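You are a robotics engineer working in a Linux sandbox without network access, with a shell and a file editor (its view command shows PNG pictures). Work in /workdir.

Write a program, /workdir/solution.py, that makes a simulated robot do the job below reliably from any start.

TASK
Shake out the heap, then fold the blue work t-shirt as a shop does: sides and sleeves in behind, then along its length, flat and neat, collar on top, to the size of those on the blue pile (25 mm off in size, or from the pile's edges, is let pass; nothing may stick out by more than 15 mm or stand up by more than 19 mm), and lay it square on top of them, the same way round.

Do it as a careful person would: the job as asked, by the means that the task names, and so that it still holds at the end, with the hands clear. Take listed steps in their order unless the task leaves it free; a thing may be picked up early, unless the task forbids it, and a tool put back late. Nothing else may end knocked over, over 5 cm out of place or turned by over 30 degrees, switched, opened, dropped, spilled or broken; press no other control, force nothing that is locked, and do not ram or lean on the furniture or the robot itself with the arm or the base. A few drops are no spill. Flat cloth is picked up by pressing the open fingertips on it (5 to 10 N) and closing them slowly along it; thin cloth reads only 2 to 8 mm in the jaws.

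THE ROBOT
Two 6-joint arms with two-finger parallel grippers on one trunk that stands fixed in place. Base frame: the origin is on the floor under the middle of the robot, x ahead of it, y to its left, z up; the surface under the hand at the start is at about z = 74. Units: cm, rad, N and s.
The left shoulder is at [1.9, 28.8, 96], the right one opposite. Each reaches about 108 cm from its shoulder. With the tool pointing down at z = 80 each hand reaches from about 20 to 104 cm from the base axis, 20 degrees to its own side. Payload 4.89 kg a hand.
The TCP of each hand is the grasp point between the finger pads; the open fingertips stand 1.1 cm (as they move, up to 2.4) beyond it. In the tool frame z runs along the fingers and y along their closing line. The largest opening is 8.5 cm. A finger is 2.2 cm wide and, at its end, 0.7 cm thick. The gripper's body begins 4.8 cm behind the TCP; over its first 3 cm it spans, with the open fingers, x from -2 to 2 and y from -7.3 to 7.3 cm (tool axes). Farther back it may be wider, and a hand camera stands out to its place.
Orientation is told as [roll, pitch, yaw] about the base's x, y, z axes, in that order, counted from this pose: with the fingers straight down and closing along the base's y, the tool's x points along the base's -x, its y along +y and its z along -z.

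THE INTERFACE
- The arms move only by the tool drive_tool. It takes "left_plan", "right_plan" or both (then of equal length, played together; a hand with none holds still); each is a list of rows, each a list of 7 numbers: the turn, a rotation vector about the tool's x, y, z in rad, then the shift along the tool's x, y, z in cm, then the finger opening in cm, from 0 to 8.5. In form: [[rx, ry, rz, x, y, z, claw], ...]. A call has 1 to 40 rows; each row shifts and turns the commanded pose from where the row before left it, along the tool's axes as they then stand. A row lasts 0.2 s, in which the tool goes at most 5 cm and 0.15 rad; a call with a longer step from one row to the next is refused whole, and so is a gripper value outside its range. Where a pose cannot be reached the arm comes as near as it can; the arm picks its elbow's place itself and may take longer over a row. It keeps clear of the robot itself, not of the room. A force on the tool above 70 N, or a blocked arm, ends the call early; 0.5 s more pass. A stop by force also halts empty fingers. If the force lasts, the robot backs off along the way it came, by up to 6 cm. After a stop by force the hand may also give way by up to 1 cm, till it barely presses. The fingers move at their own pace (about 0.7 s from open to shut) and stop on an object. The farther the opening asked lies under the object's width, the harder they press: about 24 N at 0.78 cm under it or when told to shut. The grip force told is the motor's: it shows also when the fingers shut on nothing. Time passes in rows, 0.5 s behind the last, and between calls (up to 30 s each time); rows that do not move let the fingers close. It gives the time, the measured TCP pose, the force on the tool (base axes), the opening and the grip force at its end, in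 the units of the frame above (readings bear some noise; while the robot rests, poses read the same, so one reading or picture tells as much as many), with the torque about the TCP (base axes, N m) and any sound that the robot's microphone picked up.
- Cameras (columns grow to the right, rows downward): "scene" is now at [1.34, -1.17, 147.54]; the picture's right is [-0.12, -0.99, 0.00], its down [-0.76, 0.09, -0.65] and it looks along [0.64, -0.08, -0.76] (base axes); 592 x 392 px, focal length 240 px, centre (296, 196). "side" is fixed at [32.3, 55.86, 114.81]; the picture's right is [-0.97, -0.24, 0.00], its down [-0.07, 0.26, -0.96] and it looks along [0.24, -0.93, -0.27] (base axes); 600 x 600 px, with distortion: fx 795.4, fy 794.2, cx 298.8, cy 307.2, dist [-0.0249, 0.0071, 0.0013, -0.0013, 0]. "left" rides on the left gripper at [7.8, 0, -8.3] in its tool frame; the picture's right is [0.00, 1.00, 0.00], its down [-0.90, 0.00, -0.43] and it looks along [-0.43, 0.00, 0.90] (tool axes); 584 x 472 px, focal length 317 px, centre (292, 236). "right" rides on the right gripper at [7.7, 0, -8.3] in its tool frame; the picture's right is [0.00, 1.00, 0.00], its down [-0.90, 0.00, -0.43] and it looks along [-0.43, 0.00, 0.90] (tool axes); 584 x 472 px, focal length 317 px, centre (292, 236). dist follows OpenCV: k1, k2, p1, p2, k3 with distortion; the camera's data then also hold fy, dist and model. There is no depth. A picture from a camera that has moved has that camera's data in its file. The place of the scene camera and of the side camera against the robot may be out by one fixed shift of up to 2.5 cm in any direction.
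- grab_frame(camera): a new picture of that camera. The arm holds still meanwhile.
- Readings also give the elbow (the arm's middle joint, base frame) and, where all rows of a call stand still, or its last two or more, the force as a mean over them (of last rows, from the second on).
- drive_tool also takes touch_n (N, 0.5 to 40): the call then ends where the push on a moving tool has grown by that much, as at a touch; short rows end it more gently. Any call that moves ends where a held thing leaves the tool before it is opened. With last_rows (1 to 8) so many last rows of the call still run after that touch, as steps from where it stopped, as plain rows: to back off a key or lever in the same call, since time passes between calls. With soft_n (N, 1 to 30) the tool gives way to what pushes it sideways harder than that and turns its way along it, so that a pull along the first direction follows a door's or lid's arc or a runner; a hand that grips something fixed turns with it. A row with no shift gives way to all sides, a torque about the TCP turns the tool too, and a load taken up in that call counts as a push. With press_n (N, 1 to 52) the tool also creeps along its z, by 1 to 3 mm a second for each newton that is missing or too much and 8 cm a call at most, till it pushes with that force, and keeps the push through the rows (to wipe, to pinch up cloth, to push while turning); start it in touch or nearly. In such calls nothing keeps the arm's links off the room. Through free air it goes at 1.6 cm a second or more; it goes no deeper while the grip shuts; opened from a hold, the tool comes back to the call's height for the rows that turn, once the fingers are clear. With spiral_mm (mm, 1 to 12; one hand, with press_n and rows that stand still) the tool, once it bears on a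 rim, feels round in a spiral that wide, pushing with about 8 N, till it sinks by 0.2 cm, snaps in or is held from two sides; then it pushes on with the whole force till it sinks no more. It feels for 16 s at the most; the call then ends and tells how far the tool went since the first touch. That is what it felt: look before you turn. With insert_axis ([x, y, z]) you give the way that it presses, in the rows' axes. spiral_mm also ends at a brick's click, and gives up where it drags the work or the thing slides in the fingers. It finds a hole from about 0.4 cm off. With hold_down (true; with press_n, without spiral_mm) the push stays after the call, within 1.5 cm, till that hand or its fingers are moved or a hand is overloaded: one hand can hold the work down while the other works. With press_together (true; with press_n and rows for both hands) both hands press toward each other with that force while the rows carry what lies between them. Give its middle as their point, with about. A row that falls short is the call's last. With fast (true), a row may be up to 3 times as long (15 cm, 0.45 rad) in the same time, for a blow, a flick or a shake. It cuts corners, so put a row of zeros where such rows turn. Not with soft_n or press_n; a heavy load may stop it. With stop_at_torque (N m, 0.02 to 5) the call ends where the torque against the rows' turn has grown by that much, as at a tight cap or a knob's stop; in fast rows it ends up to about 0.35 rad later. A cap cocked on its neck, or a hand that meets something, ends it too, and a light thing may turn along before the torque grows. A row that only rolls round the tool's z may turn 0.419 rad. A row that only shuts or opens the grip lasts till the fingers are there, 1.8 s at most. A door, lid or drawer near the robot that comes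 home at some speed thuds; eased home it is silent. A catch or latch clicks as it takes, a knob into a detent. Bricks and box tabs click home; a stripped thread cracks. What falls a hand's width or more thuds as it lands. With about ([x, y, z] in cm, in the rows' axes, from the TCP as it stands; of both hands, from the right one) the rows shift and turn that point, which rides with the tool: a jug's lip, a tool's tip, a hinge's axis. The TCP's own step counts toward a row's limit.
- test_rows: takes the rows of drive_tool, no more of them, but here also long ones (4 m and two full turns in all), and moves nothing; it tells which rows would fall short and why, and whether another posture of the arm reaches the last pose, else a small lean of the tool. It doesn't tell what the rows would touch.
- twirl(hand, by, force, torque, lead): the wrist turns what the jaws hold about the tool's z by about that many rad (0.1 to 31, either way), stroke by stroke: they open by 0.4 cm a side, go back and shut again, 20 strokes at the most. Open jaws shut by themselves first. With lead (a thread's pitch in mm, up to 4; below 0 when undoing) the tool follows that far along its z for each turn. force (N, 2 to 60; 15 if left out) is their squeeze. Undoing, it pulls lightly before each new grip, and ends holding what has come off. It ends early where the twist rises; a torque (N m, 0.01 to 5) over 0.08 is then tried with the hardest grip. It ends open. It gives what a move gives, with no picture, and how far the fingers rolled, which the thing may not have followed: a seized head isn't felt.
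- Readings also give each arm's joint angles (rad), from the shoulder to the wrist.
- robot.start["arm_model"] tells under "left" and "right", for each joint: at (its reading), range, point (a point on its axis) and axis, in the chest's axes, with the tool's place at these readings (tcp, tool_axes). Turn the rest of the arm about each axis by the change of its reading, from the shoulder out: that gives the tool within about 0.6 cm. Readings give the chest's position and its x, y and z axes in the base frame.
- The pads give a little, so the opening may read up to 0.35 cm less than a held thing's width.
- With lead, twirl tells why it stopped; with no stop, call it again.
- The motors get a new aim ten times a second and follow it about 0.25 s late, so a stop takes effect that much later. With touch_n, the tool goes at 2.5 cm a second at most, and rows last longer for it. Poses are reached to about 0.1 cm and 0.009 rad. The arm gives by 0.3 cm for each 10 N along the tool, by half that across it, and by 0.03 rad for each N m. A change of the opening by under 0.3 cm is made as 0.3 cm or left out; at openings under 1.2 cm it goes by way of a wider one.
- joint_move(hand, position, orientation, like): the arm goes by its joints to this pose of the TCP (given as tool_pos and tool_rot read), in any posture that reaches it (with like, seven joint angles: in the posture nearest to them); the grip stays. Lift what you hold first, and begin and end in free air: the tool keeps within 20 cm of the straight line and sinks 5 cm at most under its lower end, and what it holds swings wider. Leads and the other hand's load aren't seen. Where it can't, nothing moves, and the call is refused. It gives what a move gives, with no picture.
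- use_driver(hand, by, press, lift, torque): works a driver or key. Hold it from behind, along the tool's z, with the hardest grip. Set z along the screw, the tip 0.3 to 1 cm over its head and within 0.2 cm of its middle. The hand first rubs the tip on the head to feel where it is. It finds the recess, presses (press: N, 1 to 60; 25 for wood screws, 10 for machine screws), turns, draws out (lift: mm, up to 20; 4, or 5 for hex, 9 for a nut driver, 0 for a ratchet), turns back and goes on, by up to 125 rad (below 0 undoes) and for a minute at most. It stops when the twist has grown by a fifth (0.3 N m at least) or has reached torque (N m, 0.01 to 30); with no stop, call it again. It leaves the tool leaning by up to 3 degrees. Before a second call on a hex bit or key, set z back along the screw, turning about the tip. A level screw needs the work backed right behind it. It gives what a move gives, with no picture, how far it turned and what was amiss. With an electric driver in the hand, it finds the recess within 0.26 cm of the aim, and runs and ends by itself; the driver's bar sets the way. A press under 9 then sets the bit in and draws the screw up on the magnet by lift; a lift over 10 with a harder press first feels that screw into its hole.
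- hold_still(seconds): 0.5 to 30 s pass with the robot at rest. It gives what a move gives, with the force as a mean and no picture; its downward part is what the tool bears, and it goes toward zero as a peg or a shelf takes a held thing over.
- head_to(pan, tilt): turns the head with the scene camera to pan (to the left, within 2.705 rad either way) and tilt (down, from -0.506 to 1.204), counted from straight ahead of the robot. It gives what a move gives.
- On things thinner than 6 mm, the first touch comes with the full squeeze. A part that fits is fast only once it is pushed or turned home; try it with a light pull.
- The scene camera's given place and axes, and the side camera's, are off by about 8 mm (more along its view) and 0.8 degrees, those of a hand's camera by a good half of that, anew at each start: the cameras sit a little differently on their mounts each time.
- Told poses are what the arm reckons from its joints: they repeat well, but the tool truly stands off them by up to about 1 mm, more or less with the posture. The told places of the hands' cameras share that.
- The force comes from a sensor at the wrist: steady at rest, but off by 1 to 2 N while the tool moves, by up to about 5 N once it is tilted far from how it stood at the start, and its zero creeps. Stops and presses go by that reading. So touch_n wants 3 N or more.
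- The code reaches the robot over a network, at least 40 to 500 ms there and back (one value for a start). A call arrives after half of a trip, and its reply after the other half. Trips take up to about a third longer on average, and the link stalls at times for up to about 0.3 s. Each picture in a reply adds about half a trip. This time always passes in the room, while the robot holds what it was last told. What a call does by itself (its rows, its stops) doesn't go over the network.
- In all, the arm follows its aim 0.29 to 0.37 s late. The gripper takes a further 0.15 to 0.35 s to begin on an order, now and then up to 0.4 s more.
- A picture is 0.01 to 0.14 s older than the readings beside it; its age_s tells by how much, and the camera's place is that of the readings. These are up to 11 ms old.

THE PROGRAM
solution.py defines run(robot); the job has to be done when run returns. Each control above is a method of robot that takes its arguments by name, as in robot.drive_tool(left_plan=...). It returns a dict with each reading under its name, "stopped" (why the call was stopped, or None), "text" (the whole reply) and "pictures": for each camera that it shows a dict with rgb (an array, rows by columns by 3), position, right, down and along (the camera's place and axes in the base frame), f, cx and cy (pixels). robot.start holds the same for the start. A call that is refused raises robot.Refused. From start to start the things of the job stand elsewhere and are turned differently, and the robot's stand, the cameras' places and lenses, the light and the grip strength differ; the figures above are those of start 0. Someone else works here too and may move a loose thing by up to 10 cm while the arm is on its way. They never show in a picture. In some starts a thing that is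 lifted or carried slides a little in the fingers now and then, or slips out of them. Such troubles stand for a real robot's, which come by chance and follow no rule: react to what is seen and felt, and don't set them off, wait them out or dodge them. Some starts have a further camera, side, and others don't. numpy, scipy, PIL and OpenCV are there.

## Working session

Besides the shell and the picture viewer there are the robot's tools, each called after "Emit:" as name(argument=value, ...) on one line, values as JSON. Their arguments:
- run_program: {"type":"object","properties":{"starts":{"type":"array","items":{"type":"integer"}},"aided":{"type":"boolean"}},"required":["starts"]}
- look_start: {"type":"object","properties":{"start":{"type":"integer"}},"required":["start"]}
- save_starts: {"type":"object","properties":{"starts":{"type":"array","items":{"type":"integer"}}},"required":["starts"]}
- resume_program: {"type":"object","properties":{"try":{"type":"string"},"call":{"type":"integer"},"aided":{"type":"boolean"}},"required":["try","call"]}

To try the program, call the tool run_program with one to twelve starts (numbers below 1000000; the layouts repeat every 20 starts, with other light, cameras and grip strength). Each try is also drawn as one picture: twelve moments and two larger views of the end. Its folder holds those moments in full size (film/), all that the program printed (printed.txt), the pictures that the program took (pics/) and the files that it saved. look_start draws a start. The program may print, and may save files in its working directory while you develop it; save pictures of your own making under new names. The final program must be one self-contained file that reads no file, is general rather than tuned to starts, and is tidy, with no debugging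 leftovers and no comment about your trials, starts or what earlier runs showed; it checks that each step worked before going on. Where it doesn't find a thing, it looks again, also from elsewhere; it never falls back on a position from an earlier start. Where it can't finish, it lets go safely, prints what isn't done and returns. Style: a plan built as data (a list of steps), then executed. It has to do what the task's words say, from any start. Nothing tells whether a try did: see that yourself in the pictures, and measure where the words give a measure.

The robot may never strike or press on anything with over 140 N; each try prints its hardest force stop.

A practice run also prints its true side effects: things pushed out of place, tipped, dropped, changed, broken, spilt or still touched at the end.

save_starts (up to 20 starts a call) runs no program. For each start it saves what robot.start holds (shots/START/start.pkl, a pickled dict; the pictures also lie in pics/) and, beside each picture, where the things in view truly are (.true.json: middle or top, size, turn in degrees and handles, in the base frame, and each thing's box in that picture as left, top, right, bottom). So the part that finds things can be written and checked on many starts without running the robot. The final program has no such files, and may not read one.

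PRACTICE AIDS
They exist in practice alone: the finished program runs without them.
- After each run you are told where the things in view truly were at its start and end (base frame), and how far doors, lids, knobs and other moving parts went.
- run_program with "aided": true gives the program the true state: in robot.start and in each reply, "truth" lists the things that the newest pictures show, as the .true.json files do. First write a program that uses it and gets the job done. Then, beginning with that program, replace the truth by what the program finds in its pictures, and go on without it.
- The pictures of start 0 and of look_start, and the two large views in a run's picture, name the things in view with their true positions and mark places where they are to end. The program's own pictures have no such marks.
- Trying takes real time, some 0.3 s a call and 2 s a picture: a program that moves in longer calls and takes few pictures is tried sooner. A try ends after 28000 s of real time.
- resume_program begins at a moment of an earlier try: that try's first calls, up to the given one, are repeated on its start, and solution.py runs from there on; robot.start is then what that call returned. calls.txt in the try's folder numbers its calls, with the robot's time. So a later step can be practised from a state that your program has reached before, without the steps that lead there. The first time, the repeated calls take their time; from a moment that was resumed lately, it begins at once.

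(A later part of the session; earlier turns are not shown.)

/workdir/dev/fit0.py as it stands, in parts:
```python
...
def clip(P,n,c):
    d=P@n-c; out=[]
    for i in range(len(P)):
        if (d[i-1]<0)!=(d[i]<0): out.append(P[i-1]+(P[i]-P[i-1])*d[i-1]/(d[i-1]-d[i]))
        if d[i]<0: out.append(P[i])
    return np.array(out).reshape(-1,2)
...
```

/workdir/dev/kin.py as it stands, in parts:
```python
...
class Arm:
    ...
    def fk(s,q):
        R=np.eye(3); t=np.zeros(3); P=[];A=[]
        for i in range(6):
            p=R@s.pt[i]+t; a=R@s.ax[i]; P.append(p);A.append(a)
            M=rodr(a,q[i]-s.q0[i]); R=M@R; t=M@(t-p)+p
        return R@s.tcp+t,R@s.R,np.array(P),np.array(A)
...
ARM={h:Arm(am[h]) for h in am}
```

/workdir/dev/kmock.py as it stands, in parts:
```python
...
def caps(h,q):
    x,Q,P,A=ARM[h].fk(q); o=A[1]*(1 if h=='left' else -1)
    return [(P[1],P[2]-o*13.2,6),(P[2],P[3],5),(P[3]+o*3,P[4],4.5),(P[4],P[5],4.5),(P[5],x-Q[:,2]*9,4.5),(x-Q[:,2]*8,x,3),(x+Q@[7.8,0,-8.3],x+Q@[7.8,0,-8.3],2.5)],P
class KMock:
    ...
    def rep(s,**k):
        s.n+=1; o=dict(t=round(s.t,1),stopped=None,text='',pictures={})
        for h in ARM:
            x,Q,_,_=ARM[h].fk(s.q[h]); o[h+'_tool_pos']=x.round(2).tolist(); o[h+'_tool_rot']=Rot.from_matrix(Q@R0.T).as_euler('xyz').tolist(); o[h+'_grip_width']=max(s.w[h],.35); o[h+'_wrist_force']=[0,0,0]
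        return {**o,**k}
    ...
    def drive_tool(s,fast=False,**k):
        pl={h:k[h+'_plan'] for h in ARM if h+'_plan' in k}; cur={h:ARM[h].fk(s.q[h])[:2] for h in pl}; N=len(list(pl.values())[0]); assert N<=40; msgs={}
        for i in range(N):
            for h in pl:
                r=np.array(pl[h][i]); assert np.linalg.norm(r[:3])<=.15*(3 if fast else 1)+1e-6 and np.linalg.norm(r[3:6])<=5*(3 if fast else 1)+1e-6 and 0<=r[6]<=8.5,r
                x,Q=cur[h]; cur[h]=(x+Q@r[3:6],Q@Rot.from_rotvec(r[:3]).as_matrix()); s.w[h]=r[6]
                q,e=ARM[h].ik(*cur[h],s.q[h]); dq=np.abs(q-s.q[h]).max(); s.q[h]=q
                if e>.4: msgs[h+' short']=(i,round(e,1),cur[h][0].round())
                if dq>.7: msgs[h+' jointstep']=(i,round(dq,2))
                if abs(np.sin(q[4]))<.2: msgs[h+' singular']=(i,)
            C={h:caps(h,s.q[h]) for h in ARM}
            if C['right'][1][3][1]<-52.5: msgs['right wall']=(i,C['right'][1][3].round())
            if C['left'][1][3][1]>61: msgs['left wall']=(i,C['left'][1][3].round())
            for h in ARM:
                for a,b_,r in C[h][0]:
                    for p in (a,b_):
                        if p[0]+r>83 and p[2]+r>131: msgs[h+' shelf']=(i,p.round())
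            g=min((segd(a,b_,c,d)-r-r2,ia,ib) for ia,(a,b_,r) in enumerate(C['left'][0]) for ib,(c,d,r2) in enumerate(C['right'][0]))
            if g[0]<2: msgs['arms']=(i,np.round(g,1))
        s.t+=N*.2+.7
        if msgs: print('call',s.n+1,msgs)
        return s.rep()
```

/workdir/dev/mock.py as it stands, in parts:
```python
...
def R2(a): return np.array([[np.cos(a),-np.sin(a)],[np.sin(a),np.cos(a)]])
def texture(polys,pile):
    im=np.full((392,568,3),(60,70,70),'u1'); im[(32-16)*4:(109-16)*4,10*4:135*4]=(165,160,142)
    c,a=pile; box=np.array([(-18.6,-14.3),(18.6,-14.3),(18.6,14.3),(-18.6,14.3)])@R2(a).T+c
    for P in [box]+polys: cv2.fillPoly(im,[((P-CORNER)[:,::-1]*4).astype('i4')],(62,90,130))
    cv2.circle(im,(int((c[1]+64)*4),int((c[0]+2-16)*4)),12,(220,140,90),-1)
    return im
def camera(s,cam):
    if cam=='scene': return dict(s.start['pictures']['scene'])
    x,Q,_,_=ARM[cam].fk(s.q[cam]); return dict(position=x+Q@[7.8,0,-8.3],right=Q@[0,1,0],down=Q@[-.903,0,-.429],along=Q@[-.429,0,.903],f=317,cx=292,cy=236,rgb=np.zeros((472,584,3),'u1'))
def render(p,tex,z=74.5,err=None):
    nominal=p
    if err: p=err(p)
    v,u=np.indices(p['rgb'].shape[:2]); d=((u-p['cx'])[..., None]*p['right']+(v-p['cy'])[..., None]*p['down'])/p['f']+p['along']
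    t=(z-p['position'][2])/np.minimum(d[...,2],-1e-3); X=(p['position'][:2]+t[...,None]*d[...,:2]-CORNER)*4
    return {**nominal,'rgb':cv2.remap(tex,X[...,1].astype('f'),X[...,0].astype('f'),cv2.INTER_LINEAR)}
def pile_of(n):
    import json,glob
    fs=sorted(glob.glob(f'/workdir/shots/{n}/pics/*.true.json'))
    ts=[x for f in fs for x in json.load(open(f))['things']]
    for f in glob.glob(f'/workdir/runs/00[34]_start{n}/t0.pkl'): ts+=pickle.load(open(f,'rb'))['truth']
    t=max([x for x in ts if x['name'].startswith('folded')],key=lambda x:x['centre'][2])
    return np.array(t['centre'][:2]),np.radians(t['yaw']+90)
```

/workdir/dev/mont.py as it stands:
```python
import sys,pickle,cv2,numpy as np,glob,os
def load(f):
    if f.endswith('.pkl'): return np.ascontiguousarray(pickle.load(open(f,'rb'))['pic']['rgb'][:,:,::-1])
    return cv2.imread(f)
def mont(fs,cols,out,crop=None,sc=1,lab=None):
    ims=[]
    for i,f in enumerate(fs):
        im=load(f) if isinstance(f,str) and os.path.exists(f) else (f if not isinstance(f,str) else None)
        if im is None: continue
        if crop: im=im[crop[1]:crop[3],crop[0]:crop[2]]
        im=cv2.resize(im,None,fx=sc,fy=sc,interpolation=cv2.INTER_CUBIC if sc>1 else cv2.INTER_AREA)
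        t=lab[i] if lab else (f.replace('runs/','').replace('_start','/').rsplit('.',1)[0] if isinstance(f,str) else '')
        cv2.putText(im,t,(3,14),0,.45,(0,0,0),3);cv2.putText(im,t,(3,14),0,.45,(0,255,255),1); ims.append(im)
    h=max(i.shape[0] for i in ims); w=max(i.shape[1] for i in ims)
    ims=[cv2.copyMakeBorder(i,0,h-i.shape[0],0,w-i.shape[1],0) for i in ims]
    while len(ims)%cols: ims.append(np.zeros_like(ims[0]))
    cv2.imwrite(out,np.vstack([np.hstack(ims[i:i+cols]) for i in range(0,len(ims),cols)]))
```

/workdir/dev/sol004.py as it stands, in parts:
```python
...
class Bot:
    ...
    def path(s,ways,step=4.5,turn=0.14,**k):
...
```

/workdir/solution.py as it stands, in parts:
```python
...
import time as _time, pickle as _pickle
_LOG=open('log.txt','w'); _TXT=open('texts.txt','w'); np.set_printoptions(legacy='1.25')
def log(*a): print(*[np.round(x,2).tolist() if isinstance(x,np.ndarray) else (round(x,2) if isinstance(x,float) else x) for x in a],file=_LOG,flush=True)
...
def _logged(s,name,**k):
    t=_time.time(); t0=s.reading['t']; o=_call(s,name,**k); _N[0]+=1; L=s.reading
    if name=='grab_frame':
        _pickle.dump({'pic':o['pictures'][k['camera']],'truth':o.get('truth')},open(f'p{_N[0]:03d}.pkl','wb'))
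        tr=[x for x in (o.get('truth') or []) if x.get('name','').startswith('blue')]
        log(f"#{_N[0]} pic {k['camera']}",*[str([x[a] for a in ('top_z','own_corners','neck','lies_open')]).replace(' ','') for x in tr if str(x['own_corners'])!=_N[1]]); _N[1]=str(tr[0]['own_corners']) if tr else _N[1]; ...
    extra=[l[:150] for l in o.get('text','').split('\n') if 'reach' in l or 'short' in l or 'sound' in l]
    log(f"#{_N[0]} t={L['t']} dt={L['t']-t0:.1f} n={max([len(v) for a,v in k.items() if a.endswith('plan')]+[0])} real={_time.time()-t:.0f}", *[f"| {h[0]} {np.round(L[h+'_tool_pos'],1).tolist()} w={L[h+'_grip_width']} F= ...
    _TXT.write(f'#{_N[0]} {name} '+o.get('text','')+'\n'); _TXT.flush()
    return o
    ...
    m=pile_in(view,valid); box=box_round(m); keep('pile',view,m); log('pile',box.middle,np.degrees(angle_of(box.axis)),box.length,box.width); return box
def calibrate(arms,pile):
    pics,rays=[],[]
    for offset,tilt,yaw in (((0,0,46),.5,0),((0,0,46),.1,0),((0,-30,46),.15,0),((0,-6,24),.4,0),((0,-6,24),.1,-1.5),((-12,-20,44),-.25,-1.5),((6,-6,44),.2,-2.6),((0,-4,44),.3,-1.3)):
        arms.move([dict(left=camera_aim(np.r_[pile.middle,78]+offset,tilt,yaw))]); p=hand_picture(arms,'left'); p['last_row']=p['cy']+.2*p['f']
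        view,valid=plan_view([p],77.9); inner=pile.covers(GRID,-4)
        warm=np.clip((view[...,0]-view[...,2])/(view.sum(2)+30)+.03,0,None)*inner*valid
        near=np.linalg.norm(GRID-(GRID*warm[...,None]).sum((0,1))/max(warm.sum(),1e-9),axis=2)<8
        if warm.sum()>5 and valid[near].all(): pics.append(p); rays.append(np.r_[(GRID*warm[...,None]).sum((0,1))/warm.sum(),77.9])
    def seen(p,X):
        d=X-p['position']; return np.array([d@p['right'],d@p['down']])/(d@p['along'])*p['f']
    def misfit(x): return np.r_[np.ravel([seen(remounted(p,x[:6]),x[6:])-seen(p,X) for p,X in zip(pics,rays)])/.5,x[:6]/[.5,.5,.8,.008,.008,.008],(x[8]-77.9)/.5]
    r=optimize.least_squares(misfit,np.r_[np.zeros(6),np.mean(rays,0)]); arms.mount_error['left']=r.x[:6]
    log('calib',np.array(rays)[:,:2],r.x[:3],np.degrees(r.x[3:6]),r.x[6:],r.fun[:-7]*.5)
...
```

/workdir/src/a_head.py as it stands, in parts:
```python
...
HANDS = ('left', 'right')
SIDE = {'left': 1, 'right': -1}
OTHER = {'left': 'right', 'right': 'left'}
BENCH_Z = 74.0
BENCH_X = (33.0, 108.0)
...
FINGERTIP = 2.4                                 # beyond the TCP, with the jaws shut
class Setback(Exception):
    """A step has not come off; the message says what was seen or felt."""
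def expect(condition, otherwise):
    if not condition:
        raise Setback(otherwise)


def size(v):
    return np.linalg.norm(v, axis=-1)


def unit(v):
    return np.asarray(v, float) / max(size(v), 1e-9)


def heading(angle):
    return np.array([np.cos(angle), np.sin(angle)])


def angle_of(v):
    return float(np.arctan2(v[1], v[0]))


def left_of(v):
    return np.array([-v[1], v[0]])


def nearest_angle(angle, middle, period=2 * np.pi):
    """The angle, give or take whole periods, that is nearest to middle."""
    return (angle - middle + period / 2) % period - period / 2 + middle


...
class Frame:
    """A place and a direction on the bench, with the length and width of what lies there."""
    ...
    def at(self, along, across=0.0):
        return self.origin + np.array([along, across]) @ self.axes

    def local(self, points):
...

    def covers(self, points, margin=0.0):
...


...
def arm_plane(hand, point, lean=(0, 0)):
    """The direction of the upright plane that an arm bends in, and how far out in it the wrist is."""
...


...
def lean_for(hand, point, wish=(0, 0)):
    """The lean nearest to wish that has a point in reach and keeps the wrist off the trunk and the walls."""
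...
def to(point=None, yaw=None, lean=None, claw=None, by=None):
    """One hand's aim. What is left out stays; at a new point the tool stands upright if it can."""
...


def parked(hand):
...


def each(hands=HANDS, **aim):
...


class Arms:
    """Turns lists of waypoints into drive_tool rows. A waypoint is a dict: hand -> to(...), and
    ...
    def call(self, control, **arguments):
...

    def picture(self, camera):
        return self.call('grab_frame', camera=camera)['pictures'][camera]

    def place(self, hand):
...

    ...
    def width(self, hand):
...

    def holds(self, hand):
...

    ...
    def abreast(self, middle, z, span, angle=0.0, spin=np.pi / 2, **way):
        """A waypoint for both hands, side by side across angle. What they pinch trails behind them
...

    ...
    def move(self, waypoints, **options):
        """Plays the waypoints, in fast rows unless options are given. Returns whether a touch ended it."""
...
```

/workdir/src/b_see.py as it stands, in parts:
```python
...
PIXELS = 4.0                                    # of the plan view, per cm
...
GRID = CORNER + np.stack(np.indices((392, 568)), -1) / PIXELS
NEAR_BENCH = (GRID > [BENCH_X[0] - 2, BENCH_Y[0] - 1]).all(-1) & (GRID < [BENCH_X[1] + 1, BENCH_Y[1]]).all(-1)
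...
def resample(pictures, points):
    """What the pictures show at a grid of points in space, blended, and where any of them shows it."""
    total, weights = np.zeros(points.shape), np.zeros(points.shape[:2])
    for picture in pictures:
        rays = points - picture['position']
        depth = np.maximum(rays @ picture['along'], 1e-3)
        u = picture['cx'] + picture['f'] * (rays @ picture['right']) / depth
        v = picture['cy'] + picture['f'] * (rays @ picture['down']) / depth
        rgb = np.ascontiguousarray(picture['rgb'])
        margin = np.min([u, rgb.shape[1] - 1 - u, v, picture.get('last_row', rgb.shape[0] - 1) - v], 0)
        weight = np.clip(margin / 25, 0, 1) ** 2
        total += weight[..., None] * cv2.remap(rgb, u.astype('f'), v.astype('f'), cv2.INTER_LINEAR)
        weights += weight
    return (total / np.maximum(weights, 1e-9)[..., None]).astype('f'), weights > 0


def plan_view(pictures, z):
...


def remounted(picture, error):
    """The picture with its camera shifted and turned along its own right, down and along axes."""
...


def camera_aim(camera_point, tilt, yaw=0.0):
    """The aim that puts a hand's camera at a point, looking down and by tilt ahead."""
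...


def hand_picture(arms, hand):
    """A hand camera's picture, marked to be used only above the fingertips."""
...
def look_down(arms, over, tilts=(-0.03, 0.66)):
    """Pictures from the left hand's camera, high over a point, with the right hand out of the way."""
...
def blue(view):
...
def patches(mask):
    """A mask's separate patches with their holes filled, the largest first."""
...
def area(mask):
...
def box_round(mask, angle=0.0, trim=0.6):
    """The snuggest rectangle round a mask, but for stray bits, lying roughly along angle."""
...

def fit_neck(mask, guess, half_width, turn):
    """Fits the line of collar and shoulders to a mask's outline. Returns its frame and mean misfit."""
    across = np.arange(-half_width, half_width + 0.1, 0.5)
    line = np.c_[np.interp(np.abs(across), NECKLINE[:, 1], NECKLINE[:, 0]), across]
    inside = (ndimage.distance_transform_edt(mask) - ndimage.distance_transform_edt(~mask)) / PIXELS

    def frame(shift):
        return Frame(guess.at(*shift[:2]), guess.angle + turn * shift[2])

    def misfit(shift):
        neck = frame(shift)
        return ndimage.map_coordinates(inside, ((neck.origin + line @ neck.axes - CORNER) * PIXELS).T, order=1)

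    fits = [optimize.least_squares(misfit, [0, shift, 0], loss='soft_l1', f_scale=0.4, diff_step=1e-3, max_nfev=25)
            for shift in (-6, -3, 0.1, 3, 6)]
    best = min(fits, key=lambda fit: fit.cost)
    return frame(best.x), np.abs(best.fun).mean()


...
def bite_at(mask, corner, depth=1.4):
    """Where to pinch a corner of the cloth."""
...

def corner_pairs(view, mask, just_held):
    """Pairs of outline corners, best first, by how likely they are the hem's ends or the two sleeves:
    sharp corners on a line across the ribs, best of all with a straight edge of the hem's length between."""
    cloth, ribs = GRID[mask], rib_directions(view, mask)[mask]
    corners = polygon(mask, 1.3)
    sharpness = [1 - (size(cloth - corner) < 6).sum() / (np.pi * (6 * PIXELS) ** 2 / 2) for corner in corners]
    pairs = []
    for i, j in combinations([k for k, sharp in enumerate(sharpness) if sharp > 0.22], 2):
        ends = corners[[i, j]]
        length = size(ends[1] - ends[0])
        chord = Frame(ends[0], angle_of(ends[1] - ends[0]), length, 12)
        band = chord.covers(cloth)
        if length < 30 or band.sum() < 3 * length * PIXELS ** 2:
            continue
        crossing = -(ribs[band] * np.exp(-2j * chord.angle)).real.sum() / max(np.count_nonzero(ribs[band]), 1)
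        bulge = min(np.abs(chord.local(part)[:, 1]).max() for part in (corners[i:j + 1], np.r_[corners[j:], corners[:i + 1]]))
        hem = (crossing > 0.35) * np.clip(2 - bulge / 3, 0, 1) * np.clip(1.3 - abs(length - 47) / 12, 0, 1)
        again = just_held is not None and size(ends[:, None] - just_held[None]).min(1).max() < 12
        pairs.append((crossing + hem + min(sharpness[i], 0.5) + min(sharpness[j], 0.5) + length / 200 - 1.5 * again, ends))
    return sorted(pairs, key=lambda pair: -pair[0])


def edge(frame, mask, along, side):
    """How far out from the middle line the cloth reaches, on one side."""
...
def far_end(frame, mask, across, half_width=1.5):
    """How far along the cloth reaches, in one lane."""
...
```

```bash
cd /workdir && cat > src/c_job.py <<'EOF'
# ---------------------------------------------------------------- handling cloth

HANG_AT, HANG_Z = np.array([46.0, -2.0]), 150.0
THICK = 0.6                                     # jaws wider than this hold more than one corner


@dataclass
class Job:
    """What the steps know and hand on to one another."""
    arms: Arms
    pile: Frame = None
    pile_z: float = BENCH_Z + 3
    shirt: Frame = None
    cloth: np.ndarray = None                    # where the shirt was last seen in the plan view
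    just_held: np.ndarray = None
    print_seen: bool = False


def shirt_in(job, pictures, z=BENCH_Z + 0.4):
    """The plan view of some pictures, and the shirt's patch in it."""
    view, valid = plan_view(pictures, z)
    found = patches(blue(view) & valid & NEAR_BENCH & ~job.pile.covers(GRID, 2.5))
    expect(found, 'the shirt is not to be seen')
    return view, found[0]


def survey(job, z=BENCH_Z + 0.4):
    view, job.cloth = shirt_in(job, look_down(job.arms, (57, -9)), z)
    return view, job.cloth


def tips_at(point, z, lean=(0, 0), **aim):
    """The aim that puts the shut fingertips at a point."""
    tilt = size(lean)
    return to([*(point - unit(lean) * FINGERTIP * np.sin(tilt)), z + FINGERTIP * np.cos(tilt)], lean=lean, **aim)


def pinch(arms, grips, z=BENCH_Z, opening=4.0, force=7):
    """Presses the open fingertips on the cloth and closes them along it; grips is hand -> (point, yaw)."""
    aside, over, near, down, nudge = {}, {}, {}, {}, {}
    for hand, (point, yaw) in grips.items():
        lean = lean_for(hand, [*point, z + 3])
        if size(lean) > 0.01:                   # both fingertips have to stay level with the bench
            radial = nearest_angle(angle_of(lean), yaw, np.pi)
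            yaw = radial + np.clip(yaw - radial, -0.6, 0.6)
            lean = heading(yaw) * (lean @ lean) / (heading(yaw) @ lean)
        tilt = size(lean)
        low = tips_at(point + unit(lean) * min(3 * tilt, 1) * 0.8 * np.cos(tilt),
                      z + 0.4 - 0.75 * (opening / 7) ** 2 * np.cos(tilt) + 1.1 * np.sin(tilt), lean)['point']
        aside[hand] = to([min(point[0], 70), SIDE[hand] * max(SIDE[hand] * point[1], 16), z + 28], yaw, claw=opening)
        over[hand], near[hand], down[hand] = (to(np.add(low, [0, 0, up]), yaw, lean, opening) for up in (11, 2, 0))
        nudge[hand] = np.r_[0.12 * heading(yaw), 0]
    arms.move([aside] * (len(grips) - 1) + [over, near, {**down, 'rows': 2}])
    closing = [opening, opening, *np.linspace(opening, 1.2, 5)[1:]]
    arms.move([{h: to(by=nudge[h] * (-1) ** k, claw=claw) for h in grips} for k, claw in enumerate(closing)]
              + [each(grips, claw=0), each(grips)], press_n=force)
    expect(all(arms.holds(h) for h in grips), 'a pinch has caught no cloth')


def pinch_pair(arms, points, body, **how):
    """Pinches an edge with both hands, closing along the line between them; body is a point on the rest."""
    angle = angle_of(-left_of(points['left'] - points['right']))
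    spin = np.pi * ((body - points['left']) @ heading(angle) > 0)
    grips = {}
    for h in HANDS:
        yaw = angle - SIDE[h] * spin
        arms.half_turn[h] = SIDE[h] * np.pi * (abs(yaw - arm_plane(h, points[h])[0]) > 3.5)
        grips[h] = points[h], yaw + arms.half_turn[h]
    pinch(arms, grips, **how)


def pinch_tip(job, hand, cloth, anchor):
    """Pinches the tip of the cloth that lies farthest from anchor, after a close look at it."""
    def tip_of(mask):
        points = GRID[mask & (GRID[..., 0] > BENCH_X[0] + 1)]
        expect(len(points), 'the shirt hangs off the bench')
        return points[np.argmax(size(points - anchor))]

    rough = tip_of(cloth)
    job.arms.move([{hand: camera_aim([*rough, BENCH_Z + 30], 0.26)}])
    _, cloth = shirt_in(job, [hand_picture(job.arms, hand)], BENCH_Z + 0.7)
    tip = tip_of(cloth & (size(GRID - rough) < 11))
    job.arms.half_turn[hand] = 0.0
    yaw = nearest_angle(angle_of(tip - anchor) + np.pi / 2, 0, np.pi)
    pinch(job.arms, {hand: (bite_at(cloth, tip, 1.8), yaw)}, opening=4.5)


def shaking(hands):
    return [each(hands, by=[0, 0, -14]), each(hands, by=[0, 0, 14])] * 2


def trail(arms, hand):
    """Shakes the shirt from one hand and draws it aside, so that its lowest tip trails on the bench."""
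    start, end = (-23, 38) if hand == 'left' else (18, -42)
    arms.move([{hand: to(by=[0, 0, 8]), OTHER[hand]: to(by=[0, 0, 8], claw=4.5)},
               {hand: to([50, (arms.place(hand)[1] + start) / 2, 122], 0), OTHER[hand]: parked(OTHER[hand])},
               {hand: to([46, start, 158])}, *shaking([hand]), {'rows': 2},
               {hand: to([56, (start + end) / 2, 132]), 'step': 9}, {hand: to([62, end, 102]), 'step': 7}])


def hang(job):
    """Hangs the shirt taut between the hands and shakes it. Returns how far down it reaches, and
    whether it hangs open from the hem's corners."""
    arms = job.arms
    span = np.clip(arms.span() - 3, 24, 64)
    arms.move([each(by=[0, 0, 10]), arms.abreast(HANG_AT + [9, 0], 108, span), arms.abreast(HANG_AT, HANG_Z, span)])
    arms.move([{'step': 1, **{h: to(by=[0, SIDE[h] * (82 - span) / 2, 0]) for h in HANDS}}], touch_n=3.5)
    span = arms.span() - 1.2
    arms.move([arms.abreast(HANG_AT, HANG_Z, span), *shaking(HANDS), {'rows': 3}])
    expect(all(arms.holds(h) for h in HANDS), 'the shirt has slipped from a hand')
    down, across = np.meshgrid(np.arange(12, 85, 1 / PIXELS), np.arange(-30, 19, 1 / PIXELS), indexing='ij')
    view, valid = resample([arms.picture('scene')],
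                           np.dstack([np.full(down.shape, HANG_AT[0]), HANG_AT[1] + across, HANG_Z - FINGERTIP - down]))
    found = patches(blue(view) & valid)
    if not found:
        return 12.0, False
    cloth = found[0]
    depth = down[cloth].max()
    shoulders = [down[cloth & (np.abs(across - lane) < 2)].max(initial=0) for lane in (-16, 16)]
    body = cloth[(np.abs(across) < 17) & (down < 54) & valid].mean()
    job.print_seen = (cloth & ~blue(view) & (np.abs(across) < 12)).sum() > 8 * PIXELS ** 2
    return depth, 40 < span < 50 and 61 < depth < 74 and body > 0.97 and 54 < min(shoulders) and np.ptp(shoulders) < 6


def drag_on(arms, lane, span):
    """Waypoints that lower the hanging shirt before the bench and draw it on, the hands ending at lane's origin."""
    def way(x, z, **how):
        return arms.abreast(lane.at((x - lane.origin[0]) / np.cos(lane.angle)), z, span, lane.angle, **how)

    before, end = BENCH_X[0] - 6, lane.origin[0]
    return [way(before, HANG_Z, step=8), {'rows': 2}, way(before, HANG_Z - 20), way(before + 18, BENCH_Z + 22, step=8),
            way(end - 15, BENCH_Z + 8, spin=0.4, step=8), way(end, BENCH_Z + 3.6, spin=0, step=5)]


def put_down(job, waypoints):
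    """Plays the waypoints, lets go with both hands and notes where."""
    job.arms.move([*waypoints, each(claw=4.5), each(by=[0, 0, 12])])
    job.just_held = np.array([job.arms.place(h)[:2] for h in HANDS])
    job.arms.move([{h: parked(h) for h in HANDS}])


def spread(job, depth):
    """Lays the hanging shirt out on the bench."""
    span = job.arms.span()
    lane = Frame(np.array([np.clip(BENCH_X[0] + depth + 6, 84, 98), max(-13, span / 2 - 42)]), 0.0)
    put_down(job, drag_on(job.arms, lane, span))


def turn_in(hand, frame, along, across, crease, lean=0.0):
    """Waypoints that carry a pinched edge over a crease parallel to the middle line, and smooth it down."""
    side, reach = SIDE[hand], across - crease
    outward = side * left_of(heading(frame.angle))

    def way(out, up, lean=0.0):
        return {hand: tips_at(frame.at(along, side * (crease + out)), BENCH_Z + up, outward * lean), 'step': 5}

    return [way(0.7 * reach, 0.3 * reach + 1), way(0, 0.55 * reach + 0.5, lean / 2), way(-reach, 1.8, lean),
            {hand: to(claw=3)}, {hand: to(by=[*(-3 * outward), 0]), 'rows': 2}, {hand: to(by=[0, 0, 9])}]


def collar_frame(mask, angle):
    """The frame of a shirt whose sides are folded in, from the collar along roughly angle; the collar's misfit."""
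    box = box_round(mask, angle)
    neck, misfit = fit_neck(mask, Frame(box.at(-2), box.angle), box.width / 2 - 2, turn=0)
    start = box.local(neck.origin)[0]
    return Frame(box.at(start), box.angle, box.length - start, box.width), misfit


# ---------------------------------------------------------------- the steps

def see_pile(job, pictures):
    view, valid = plan_view(pictures, job.pile_z - 0.6)
    found = [(mask, box_round(mask, np.pi)) for mask in patches(blue(view) & valid & NEAR_BENCH)]
    found = [mask for mask, box in found if 600 < area(mask) > 0.9 * box.length * box.width and box.length < 50]
    return collar_frame(found[0], np.pi)[0] if found else None


def look_at_pile(job):
    """Measures the pile anew; it keeps the old measure while the shirt lies against the pile."""
    job.pile = see_pile(job, look_down(job.arms, job.pile.at(job.pile.length / 2), (0.02, 0.5))) or job.pile


def calibrate(job):
    """Finds how the left hand's camera sits on its mount, from several views of the print on the pile."""
    pictures, spots = [], []
    for offset, tilt, yaw in (((0, 0, 46), 0.5, 0), ((0, 0, 46), 0.1, 0), ((0, -30, 46), 0.15, 0), ((0, -6, 24), 0.4, 0),
                              ((0, -6, 24), 0.1, -1.5), ((-12, -20, 44), -0.25, -1.5), ((6, -6, 44), 0.2, -2.6),
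                              ((0, -4, 44), 0.3, -1.3)):
        job.arms.move([dict(left=camera_aim(np.r_[job.pile.at(job.pile.length / 2), job.pile_z] + offset, tilt, yaw))])
        picture = job.arms.picture('left')
        picture['last_row'] = picture['cy'] + 0.2 * picture['f']
        view, valid = plan_view([picture], job.pile_z)
        warm = np.clip((view[..., 0] - view[..., 2]) / (view.sum(2) + 30) + 0.03, 0, None) * job.pile.covers(GRID, -4)
        warm *= valid
        spot = (GRID * warm[..., None]).sum((0, 1)) / max(warm.sum(), 1e-9)
        if warm.sum() > 5 and valid[size(GRID - spot) < 8].all():
            pictures.append(picture)
            spots.append(np.r_[spot, job.pile_z])

    def pixel(picture, point):
        ray = point - picture['position']
        return np.array([ray @ picture['right'], ray @ picture['down']]) / (ray @ picture['along']) * picture['f']

    def misfit(guess):
        errors = [pixel(remounted(p, guess), np.r_[guess[6:], job.pile_z]) - pixel(p, s) for p, s in zip(pictures, spots)]
        return np.r_[np.ravel(errors) / 0.5, guess[:6] / [0.5, 0.5, 0.8, 0.008, 0.008, 0.008]]

    if len(pictures) >= 4:
        job.arms.mount_error['left'] = optimize.least_squares(misfit, np.r_[np.zeros(6), spots[0][:2]]).x[:6]


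def find_pile(job):
    arms, pictures, job.pile = job.arms, [], None
    arms.call('head_to', pan=0.0, tilt=0.8)
    for y in (40, 15, -15):
        pictures += look_down(arms, (57, y))
        job.pile = job.pile or see_pile(job, pictures[-2:])
        if job.pile:
            break
    expect(job.pile, 'the pile is not to be seen')
    arms.move([dict(left=tips_at(job.pile.at(job.pile.length / 2), BENCH_Z + 11, yaw=0, claw=0))])
    expect(arms.move([dict(left=to(by=[0, 0, -10]), step=1)], touch_n=3), 'the top of the pile is not to be felt')
    job.pile_z = arms.place('left')[2] - FINGERTIP
    arms.move([dict(left=to(by=[0, 0, 10], claw=4))])
    calibrate(job)
    look_at_pile(job)


def shake_out(job):
    """Goes from tip to lowest tip, hand to hand, till two far corners are held; then spreads the shirt."""
    arms = job.arms
    _, cloth = survey(job)
    middle = GRID[cloth].mean(0)
    hand = 'left' if GRID[cloth][np.argmax(size(GRID[cloth] - middle)), 1] > 10 else 'right'
    if hand == 'right':
        arms.move([dict(left=parked('left'))])
    pinch_tip(job, hand, cloth, middle)
    for turn in range(4):
        trail(arms, hand)
        expect(arms.holds(hand), 'the shirt has slipped from the hand')
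        thin, anchor = arms.width(hand) < THICK, arms.place(hand)[:2]
        _, cloth = shirt_in(job, [arms.picture('scene')])
        hand = OTHER[hand]
        pinch_tip(job, hand, cloth & (SIDE[hand] * (GRID[..., 1] - anchor[1]) > 24), anchor)
        if turn > 0 and thin:
            break
    spread(job, hang(job)[0])


def take_hem(job):
    """Takes up the likeliest pair of corners; if that is not the hem, spreading from it lays the hem bare."""
    for _ in range(3):
        view, cloth = survey(job)
        choices = []
        for score, ends in corner_pairs(view, cloth, job.just_held):
            ways = [dict(zip(HANDS, order)) for order in (ends, ends[::-1])]
            if score > 0.6 and max(map(room_for, ways)) > 0:
                choices.append(max(ways, key=room_for))
        expect(choices, 'no pair of corners lies open')
        pinch_pair(job.arms, {h: bite_at(cloth, choices[0][h]) for h in HANDS}, GRID[cloth].mean(0))
        depth, by_hem = hang(job)
        if by_hem:
            return
        spread(job, depth)
    raise Setback('the hem has not come to hand')


def turn_round(job):
    """If the front faces the robot, lays the hem down pointing away from it and changes hands."""
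    arms, span = job.arms, job.arms.span()
    if not job.print_seen:
        return
    put_down(job, [arms.abreast((52, -16), 136, span, 0.2), arms.abreast((58, -20), 108, span, 0.7, step=8),
                   arms.abreast((63, -12), 94, span, 1.25, 1.0, step=7), arms.abreast((64, 6), 77.6, span, np.pi / 2, 0, step=6)])
    _, cloth = survey(job)
    corners = {h: bite_at(cloth, held + [0, 3] + 3 * unit(held - job.just_held.mean(0)))
               for h, held in zip(HANDS, job.just_held[::-1])}
    pinch_pair(arms, corners, GRID[cloth].mean(0))
    expect(hang(job)[1], 'the shirt does not hang open from its hem')
    expect(not job.print_seen, 'the front still faces the robot')


def lay_face_down(job):
    """Lays the shirt beside the pile, collar near, and turns the hem's corners in before letting them go."""
    arms, span, half = job.arms, job.arms.span(), job.pile.width / 2 + 0.4
    beside = GRID[job.pile.covers(GRID) & (np.abs(GRID[..., 0] - BENCH_X[0] - 20) < 8)][:, 1].min() - 37
    lane = Frame(np.array([BENCH_X[0] + 67, -4.0]), np.arctan2(-4 - beside, 47))
    waypoints = drag_on(arms, lane, span)
    for hand in HANDS:
        waypoints += turn_in(hand, lane, 1.0, span / 2, half + 0.4)
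        waypoints += [{hand: to([*lane.at(-12, SIDE[hand] * 26), BENCH_Z + 18])}]
    arms.move(waypoints)
    job.just_held = None
    view, cloth = survey(job)
    neck, misfit = fit_neck(cloth, Frame(lane.at(lane.local(GRID[cloth])[:, 0].min()), lane.angle), 18, turn=1)
    end = far_end(lane, cloth, 0, 6) - 2.5
    hem = lane.at(end, (edge(lane, cloth, end, 1) - edge(lane, cloth, end, -1)) / 2)
    job.shirt = Frame(neck.origin, angle_of(hem - neck.origin), size(hem - neck.origin) + 2.5)
    expect(misfit < 0.8 and job.shirt.length > 64, 'the shirt does not lie flat')
    expect((~blue(view) & ndimage.binary_erosion(cloth, iterations=8)).sum() < 8 * PIXELS ** 2, 'the shirt lies face up')


def fold_sides(job):
    """Carries each sleeve over the back, which takes the whole side with it."""
    arms, shirt, half = job.arms, job.shirt, job.pile.width / 2 + 0.4
    for hand in HANDS:
        along = 3 + max(range(12, 20), key=lambda along: edge(shirt, job.cloth, along, SIDE[hand]))
        across = edge(shirt, job.cloth, along, SIDE[hand]) - 1.4
        arms.move([{OTHER[hand]: parked(OTHER[hand])}])
        pinch(arms, {hand: (shirt.at(along, SIDE[hand] * across), shirt.angle)}, opening=3.5)
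        arms.move(turn_in(hand, shirt, along, across, half + 0.9, lean=0.5))
    _, cloth = survey(job, BENCH_Z + 0.9)
    job.shirt, misfit = collar_frame(cloth, shirt.angle)
    expect(misfit < 1.0 and abs(job.shirt.width - job.pile.width) < 2.5, 'the sides have not folded in evenly')


def fold_length(job):
    """Carries the hem up to the shoulders."""
    arms, shirt, cloth = job.arms, job.shirt, job.cloth
    across = {h: SIDE[h] * (edge(shirt, cloth, shirt.length - 2.5, SIDE[h]) - 1.9) for h in HANDS}
    points = {h: shirt.at(far_end(shirt, cloth, across[h]) - 1.0, across[h]) for h in HANDS}
    pinch_pair(arms, points, shirt.origin, z=BENCH_Z + 0.2, opening=4.5)
    span, start, end = size(points['left'] - points['right']), shirt.length - 1, 6.5

    def way(part, up, spin):
        return arms.abreast(shirt.at(start + (end - start) * part), BENCH_Z + FINGERTIP + up, span, shirt.angle,
                            spin * np.pi, step=6)

    outward = {h: to(by=[*(2.5 * SIDE[h] * left_of(heading(shirt.angle))), 0.3]) for h in HANDS}
    arms.move([way(0.06, 5, 0.12), way(0.35, 17, 0.45), way(0.6, 17, 0.65), way(0.92, 4.5, 1), way(1, 1.6, 1),
               each(claw=4.5), {**outward, 'rows': 2}, each(by=[0, 0, 10])])
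    _, cloth = survey(job, BENCH_Z + 1.3)
    job.shirt, misfit = collar_frame(cloth, shirt.angle)
    expect(abs(job.shirt.length - job.pile.length) < 3 and abs(job.shirt.width - job.pile.width) < 3,
           'the folded shirt is not the size of the pile')


def lay_on_pile(job):
    """Takes all layers at the shoulders, swings the folded shirt face up and lays it on the pile."""
    arms, shirt, along = job.arms, job.shirt, 6.8
    look_at_pile(job)
    pile, drop, top = job.pile, shirt.length - along, job.pile_z + FINGERTIP
    points = {h: shirt.at(along, SIDE[h] * (edge(shirt, job.cloth, along + 1, SIDE[h]) - 2.0)) for h in HANDS}
    pinch_pair(arms, points, shirt.at(shirt.length), z=BENCH_Z + 0.6, opening=6, force=9)
    span, end = size(points['left'] - points['right']), along + (pile.length - shirt.length) / 2

    def lift(along, z, spin=0.5):
        return arms.abreast(shirt.at(along), z, span, shirt.angle, spin * np.pi, step=6)

    def lay(along, up, spin=0.5, step=4):
        return arms.abreast(pile.at(along), top + up, span, nearest_angle(pile.angle + np.pi, 0), spin * np.pi, step=step)

    arms.move([lift(along + 2, BENCH_Z + 8, 0.85), lift(along + 12, BENCH_Z + 21, 0.65),
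               lift(shirt.length - 6, BENCH_Z + drop + 1), lift(shirt.length - 6, top + drop + 5),
               lay(end + drop + 1, drop + 4, step=7), {'rows': 3}])
    arms.move([lay(end + drop + 0.5, drop - 1), lay(end + 0.6 * drop, 0.75 * drop), lay(end + 0.25 * drop, 0.38 * drop, 0.25),
               lay(end + 2, 4, 0), lay(end, 1.3, 0, step=2)])
    outward = {h: to(by=[*(-3 * SIDE[h] * left_of(heading(pile.angle))), 0.4]) for h in HANDS}
    arms.move([each(claw=4.5), {**outward, 'rows': 2}, each(by=[-3, 0, 12])])
    look_down(arms, pile.at(pile.length / 2), (0.02, 0.5))


def let_go(job):
    """Sets down whatever is held in the middle of the bench, and takes the hands clear."""
    arms = job.arms
    holding = [h for h in HANDS if arms.holds(h)]
    half = min(arms.span() / 2, 20) if len(holding) == 2 else 0
    free = {h: parked(h) for h in HANDS if h not in holding}
    moves = [[{h: to(by=[0, 0, 6 * (arms.place(h)[2] < 130)]) for h in HANDS}, free]]
    if holding:
        moves += [[{h: to([x, SIDE[h] * half - 12, z], 0) for h in holding} for x, z in ((48, 145), (56, 115), (74, 82))]]
    for waypoints in moves + [[each(claw=4.5), each(holding, by=[0, 0, 12])], [{h: parked(h) for h in HANDS}]]:
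        try:
            arms.move(waypoints)
        except (Setback, arms.robot.Refused):
            continue
    job.just_held = None


# ---------------------------------------------------------------- the plan

@dataclass
class Step:
    name: str
    do: Callable
    back_to: str                                # where to go on if the step does not come off


PLAN = [
    Step('find the pile', find_pile, back_to='find the pile'),
    Step('shake out the heap', shake_out, back_to='shake out the heap'),
    Step('take up the hem', take_hem, back_to='shake out the heap'),
    Step('turn the back to the robot', turn_round, back_to='take up the hem'),
    Step('lay the shirt face down', lay_face_down, back_to='take up the hem'),
    Step('fold in the sides and sleeves', fold_sides, back_to='shake out the heap'),
    Step('fold along the length', fold_length, back_to='shake out the heap'),
    Step('lay the shirt on the pile', lay_on_pile, back_to='shake out the heap'),
]
MOST_SETBACKS = 12


def run(robot):
    job, names = Job(Arms(robot)), [step.name for step in PLAN]
    index = setbacks = 0
    while index < len(PLAN):
        step = PLAN[index]
        try:
            step.do(job)
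            index += 1
        except (Setback, robot.Refused) as reason:
            print(f'Could not {step.name}: {reason}')
            let_go(job)
            setbacks += 1
            if setbacks > MOST_SETBACKS:
                print('Not done:', '; '.join(names[index:]))
                return
            index = names.index(step.back_to)
    job.arms.move([{h: parked(h) for h in HANDS}])
    print('The shirt lies folded on the pile.')
EOF
cat > src/hooks.py <<'EOF'


# ---- practice-only logging
import time as _time, pickle as _pickle, traceback as _tb
_LOG=open('log.txt','w'); _TXT=open('texts.txt','w'); np.set_printoptions(legacy='1.25')
def _f(x):
    if isinstance(x,Frame): return f'F({x.origin[0]:.1f},{x.origin[1]:.1f},{np.degrees(x.angle):.1f}deg,{x.length:.1f}x{x.width:.1f})'
    if isinstance(x,np.ndarray): return str(np.round(x,1).tolist()).replace(' ','')
    if isinstance(x,(tuple,list)): return '('+','.join(map(_f,x))+')'
    if isinstance(x,dict): return _f(list(x.values()))
    return str(round(x,2)) if isinstance(x,float) else str(x)
def log(*a): print(*map(_f,a),file=_LOG,flush=True)
class _Stop(BaseException): pass
_S=dict(n=0,truth='',t0=None,cap=1e9,last=None,step='',stop_at=())
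_call=Arms.call
def _logged(s,name,**k):
    t=_time.time(); t0=s.reading['t']
    if _S['t0'] is None: _S['t0']=t0
    o=_call(s,name,**k); _S['n']+=1; L=s.reading; n=_S['n']
    tr=[x for x in (o.get('truth') or []) if x.get('name','').startswith('blue')]
    if name=='grab_frame':
        _pickle.dump({'pic':o['pictures'][k['camera']],'truth':o.get('truth'),'mount':s.mount_error.get(k['camera'])},open(f'p{n:03d}.pkl','wb'))
        if tr:
            x=str([tr[0][a] for a in ('top_z','own_corners','neck','lies_open')]).replace(' ',''); _S['last']=tr[0]
            if x!=_S['truth']: log(f'#{n} pic',k['camera'],x)
            _S['truth']=x
        return o
    extra=[l[:150] for l in o.get('text','').split('\n') if 'reach' in l or 'short' in l or 'sound' in l]
    log(f"#{n} t={L['t']} dt={L['t']-t0:.1f} n={max([len(v) for a,v in k.items() if a.endswith('plan')]+[0])} r={_time.time()-t:.0f}", *[f"|{np.round(L[h+'_tool_pos'],1).tolist()} w={L[h+'_grip_width']} F={np.round(L[h+'_wrist_force']).astype(int).tolist()}".replace(', ',',') for h in HANDS],(o.get('stopped') or '')[:90],*extra)
    _TXT.write(f'#{n} {name} '+o.get('text','')+'\n'); _TXT.flush()
    return o
Arms.call=_logged
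def keep(name,view,mask=None,marks=()):
    _pickle.dump({'view':np.ascontiguousarray(np.clip(view[:,:,::-1],0,255).astype('u1')),'mask':mask,'marks':marks,'truth':_S['last']},open(f"v{_S['n']:03d}_{name}.pkl",'wb'))
def _wrap(name,after):
    f=globals()[name]
    def g(*a,**k):
        r=f(*a,**k); after(r,*a,**k); return r
    globals()[name]=g
_wrap('survey',lambda r,job,*a,**k:keep(_S['step'],*r))
_wrap('see_pile',lambda r,job,p:log('  pile',r,job.pile_z))
_wrap('calibrate',lambda r,job:log('  mount',job.arms.mount_error['left']*[10,10,10,1000,1000,1000]))
_wrap('hang',lambda r,job:log('  hang',r,job.arms.span(),'print',job.print_seen))
_wrap('fit_neck',lambda r,*a,**k:log('  neck',r))
_wrap('collar_frame',lambda r,m,a:log('  collar',r,[(round(edge(r[0],m,v,1),1),round(edge(r[0],m,v,-1),1)) for v in range(6,int(r[0].length),6)]))
_wrap('corner_pairs',lambda r,*a:log('  pairs',r[:3]))
_pinch=pinch
def pinch(arms,grips,**k):
    log('  pinch',list(grips),grips); _pinch(arms,grips,**k)
def _step(step):
    do=step.do; tag=do.__name__
    def g(job):
        t=job.arms.reading['t']-(_S['t0'] or 0)
        if t>_S['cap'] and tag in ('shake_out','take_hem'): log('CAP'); raise _Stop()
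        _S['step']=tag; log('STEP',tag,job.shirt)
        try: do(job)
        except Setback as e:
            log('SETBACK',tag,e)
            if tag in _S['stop_at']: raise _Stop()
            raise
        if tag=='lay_on_pile': _final(job)
    step.do=g
def _final(job):
    pics=look_down(job.arms,job.pile.at(job.pile.length/2),(0.02,0.5)); P=job.pile
    keep('pile',plan_view(pics,job.pile_z+1.2)[0],None,[[P.at(a,c) for a,c in ((0,-P.width/2),(0,P.width/2),(P.length,P.width/2),(P.length,-P.width/2))]])
    job.arms.move([dict(left=camera_aim([P.at(P.length/2)[0],4,90],1.1,1.57))]); job.arms.picture('left')
for _s in PLAN: _step(_s)
_run=run
def run(robot):
    try: _run(robot)
    except _Stop: pass
    except Exception: log('CRASH',_tb.format_exc()); raise
EOF
cat > mk.sh <<'EOF'
#!/bin/bash
# usage: mk.sh [extra python lines for practice]
cd /workdir; cat src/a_head.py src/b_see.py src/c_job.py > src/final.py; cat src/final.py src/hooks.py > solution.py; for l in "$@"; do echo "$l" >> solution.py; done
EOF
chmod +x mk.sh; ./mk.sh; cat > tmp/t7.py <<'EOF'
import sys,pickle,glob,time; sys.path.insert(0,'dev')
exec(open('src/final.py').read())
from mont import mont
def L(f):
    d=pickle.load(open(f,'rb')); return d['view'][:,:,::-1].astype('f'),d['mask']
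v,m=L('runs/009_start4/v028_s1.pkl'); t=time.time(); r=corner_pairs(v,m,np.array([[96,18.],[96,-44]])); print(time.time()-t,[(round(s,2),e.round().tolist()) for s,e in r[:5]], [bite_at(m,c) for c in r[0][1]])
for f in ('008_start4/v037_flat','009_start4/v042_flat'):
    v,m=L(f'runs/{f}.pkl'); lane=Frame(np.array([100,-3.]),.15); t=time.time()
    print(fit_neck(m, Frame(lane.at(lane.local(GRID[m])[:, 0].min()), lane.angle), 18, turn=1),time.time()-t); print([(round(s,2),e.round().tolist()) for s,e in corner_pairs(v,m,None)[:3]])
v,m=L('runs/009_start4/v024_pile.pkl'); t=time.time(); print(collar_frame(m,np.pi),time.time()-t, area(m), box_round(m,np.pi))
EOF
python tmp/t7.py
```

```text
0.2953369617462158 [(np.float64(2.79), [[51.0, -39.0], [51.0, 9.0]]), (np.float64(1.45), [[51.0, -39.0], [100.0, 19.0]]), (np.float64(1.4), [[96.0, -50.0], [51.0, 9.0]]), (np.float64(1.32), [[101.0, -48.0], [51.0, 9.0]]), (np.float64(1.26), [[51.0, -39.0], [91.0, 12.0]])] [array([ 52.14950968, -37.92720816]), array([51.79474935,  7.81806717])]
(Frame(origin=array([ 36.3730917 , -11.19296293]), angle=np.float64(0.11406152755515273), length=0.0, width=0.0), np.float64(0.15697312878228215)) 0.12944316864013672
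[(np.float64(1.76), [[54.0, -39.0], [49.0, 21.0]]), (np.float64(1.49), [[36.0, -3.0], [54.0, -39.0]]), (np.float64(1.33), [[38.0, -19.0], [49.0, 21.0]])]
(Frame(origin=array([ 37.20218027, -16.37410919]), angle=np.float64(0.20296582121504683), length=0.0, width=0.0), np.float64(0.17375980368440178)) 0.1056816577911377
[(np.float64(1.75), [[55.0, -42.0], [48.0, 18.0]]), (np.float64(1.6), [[36.0, -8.0], [55.0, -42.0]]), (np.float64(1.37), [[39.0, -24.0], [48.0, 18.0]])]
(Frame(origin=array([77.4256832 , 48.86057657]), angle=np.float64(3.4121186876489142), length=np.float64(35.490893352415185), width=np.float64(27.09533867313608)), np.float64(0.4897265777554766)) 0.1377708911895752 902.4375 Frame(origin=array([75.8474264 , 48.42288722]), angle=np.float64(3.4121186876489142), length=np.float64(33.85306964913017), width=np.float64(27.09533867313608))
```

```bash
cd /workdir && python - <<'EOF'
s=open('dev/kmock.py').read()
s=s.replace("(x+Q@[7.8,0,-8.3],x+Q@[7.8,0,-8.3],2.5)],P","(x+Q@[7.8,0,-8.3],x+Q@[7.8,0,-8.3],2.5),(x+Q@[0,5,-6],x+Q@[0,-5,-6],2.3)],P")
s=s.replace("if g[0]<2: msgs['arms']=(i,np.round(g,1))","if g[0]<4 and g[0]<msgs.get('arms',(0,[9]))[1][0]: msgs['arms']=(i,np.round(g,1).tolist())")
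s=s.replace("""        s.t+=N*.2+.7
        if msgs: print('call',s.n+1,msgs)
""","""                
            if 'touch_n' in k and s.touch(s): break
        s.t+=N*.2+.7
        if msgs: print('call',s.n+1,[f.function for f in __import__('inspect').stack()[3:7]],msgs)
        if 'touch_n' in k: return s.rep(stopped='touch')
""")
open('dev/kmock.py','w').write(s)
EOF
cat > tmp/t5.py <<'EOF'
import sys,os; sys.path.insert(0,'/workdir/dev'); sys.path.insert(0,'/workdir')
from mock import *
os.chdir('/workdir/tmp/m'); os.system('rm -f *.pkl')
import solution as S,inspect
n=int(sys.argv[1]); T=lambda P:P@R2(.16).T+[36.5,-14]
OUT2=OUT.copy(); OUT2[6:8,1]*=.6; strip=OUT.copy(); strip[:,1]=strip[:,1].clip(-14.,14.); pack=strip.copy(); pack[:,0]=pack[:,0].clip(0,36)
heap=np.array([(48,-12),(55,-18),(70,-14),(68,4),(52,6)]); W=dict(span=72,hangs=[(47,False),(50,False),(67,True),(67,True)])
def state():
    st=[f.function for f in inspect.stack()]; step=S._S['step']
    if step=='find_pile' or (step=='shake_out' and W.get('trail') is None): return [heap]
    if step=='shake_out': return [np.array([(55,-8),(64,-8),(64,-40),(56,-40)]) if W['trail']=='right' else np.array([(55,-14),(64,-14),(64,20),(56,20)])]
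    if step=='take_hem': return [np.array([(88,28),(42,-4),(88,-42)])] if len(W['hangs'])==3 else [np.array([(42,11),(42,-37),(90,-42),(90,17)])]
    if step=='turn_round': return [np.array([(40,8),(88,8),(88,-40),(40,-40)])]
    if step=='lay_face_down': return [T(OUT2)]
    if step=='fold_sides': return [T(strip)]
    return [T(pack)] if 'survey' in st or 'look_at_pile' in st else []
def pics(cam,s):
    st=[f.function for f in inspect.stack()]; onpile=any(k in st for k in ('find_pile','look_at_pile','_final'))
    return {'pic':render(camera(s,cam),texture(state(),pile_of(n)),77.6 if onpile else 74.5,lambda p:S.remounted(p,np.array([.4,-.3,.9,.008,-.006,.007]))),'truth':None}
_t=S.trail
def trail(a,h): _t(a,h); W['trail']=h
S.trail=trail; _h=S.hang
def hang(job):
    r=W['hangs'][0]; W['span']=46.5 if r[1] else 72 if len(W['hangs'])==4 else 67; _h(job); W['hangs'].pop(0); job.print_seen=len(W['hangs'])==1; return r
S.hang=hang
S.corner_pairs=lambda v,m,j:[(2,np.array([(42,-4),(88,-42)] if len(W['hangs'])==3 else [(42,11),(42,-37)],float))]
m=KMock(n,pics)
def touch(s):
    x={h:ARM[h].fk(s.q[h])[0] for h in ARM}
    return x['left'][2]<80.4 if S._S['step']=='find_pile' else np.linalg.norm(x['left']-x['right'])>W['span']
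m.touch=touch
S._S['stop_at']=[s.do.__name__ for s in S.PLAN]+['find_pile','shake_out','take_hem','turn_round','lay_face_down','fold_sides','fold_length','lay_on_pile']
S.run(m); print('t',m.t)
EOF
time python tmp/t5.py 4; grep -v '^#' tmp/m/log.txt | cut -c1-200
```

```text
t 197.0
STEP find_pile None
  neck (F(79.9,52.9,196.0deg,0.0x0.0),0.65)
  collar (F(80.7,50.1,196.0deg,40.0x29.9),0.65) ((14.7,15.0),(14.8,14.9),(14.8,14.9),(14.9,14.8),(14.8,14.8),(14.8,14.7))
  pile F(80.7,50.1,196.0deg,40.0x29.9) 77.0
  mount [3.1,-2.9,6.3,6.9,-3.6,4.0]
  neck (F(79.1,52.4,196.0deg,0.0x0.0),0.64)
  collar (F(79.7,50.1,196.0deg,39.3x28.8),0.64) ((14.3,14.2),(14.3,14.3),(14.4,14.3),(14.3,14.2),(14.4,14.2),(14.3,14.2))
  pile F(79.7,50.1,196.0deg,39.3x28.8) 77.99
STEP shake_out None
  pinch (right) (([53.7,4.0],0.51))
  pinch (left) (([56.7,-9.6],0.19))
  pinch (right) (([57.1,-12.9],-0.11))
  hang (62.5,False) 70.82 print False
STEP take_hem None
  pinch (left,right) (([43.6,-4.1],-2.26),([87.1,-40.2],0.88))
  hang (82.0,False) 67.48 print False
  pinch (left,right) (([43.1,9.7],-3.14),([43.1,-35.7],3.14))
  hang (83.25,False) 47.08 print False
STEP turn_round None
  pinch (left,right) (([86.9,6.6],-1.57),([41.1,6.6],1.57))
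  hang (84.75,False) 45.55 print False
STEP lay_face_down None
  neck (F(35.7,-14.0,8.7deg,0.0x0.0),0.27)
STEP fold_sides F(35.7,-14.0,9.0deg,69.8x0.0)
  pinch (left) (([50.4,20.4],0.16))
  pinch (right) (([59.5,-43.2],0.16))
  neck (F(35.9,-14.2,9.0deg,0.0x0.0),0.57)
  collar (F(35.8,-14.0,9.0deg,69.3x27.9),0.57) ((12.9,13.0),(13.9,13.9),(13.9,13.9),(13.9,13.9),(13.8,13.9),(13.8,13.9),(13.8,13.8),(13.9,13.8),(13.9,13.8),(14.0,13.7),(14.0,13.8))
STEP fold_length F(35.8,-14.0,9.0deg,69.3x27.9)
  pinch (left,right) (([101.1,8.7],0.17),([105.1,-15.0],0.17))
  neck (F(35.9,-14.0,10.0deg,0.0x0.0),0.56)
  collar (F(36.0,-14.4,10.0deg,36.2x27.7),0.56) ((13.0,12.7),(13.9,13.5),(13.9,13.8),(13.8,13.9),(13.7,13.9))
SETBACK fold_length the folded shirt is not the size of the pile
real	0m6.821s
user	0m6.710s
sys	0m0.383s
```

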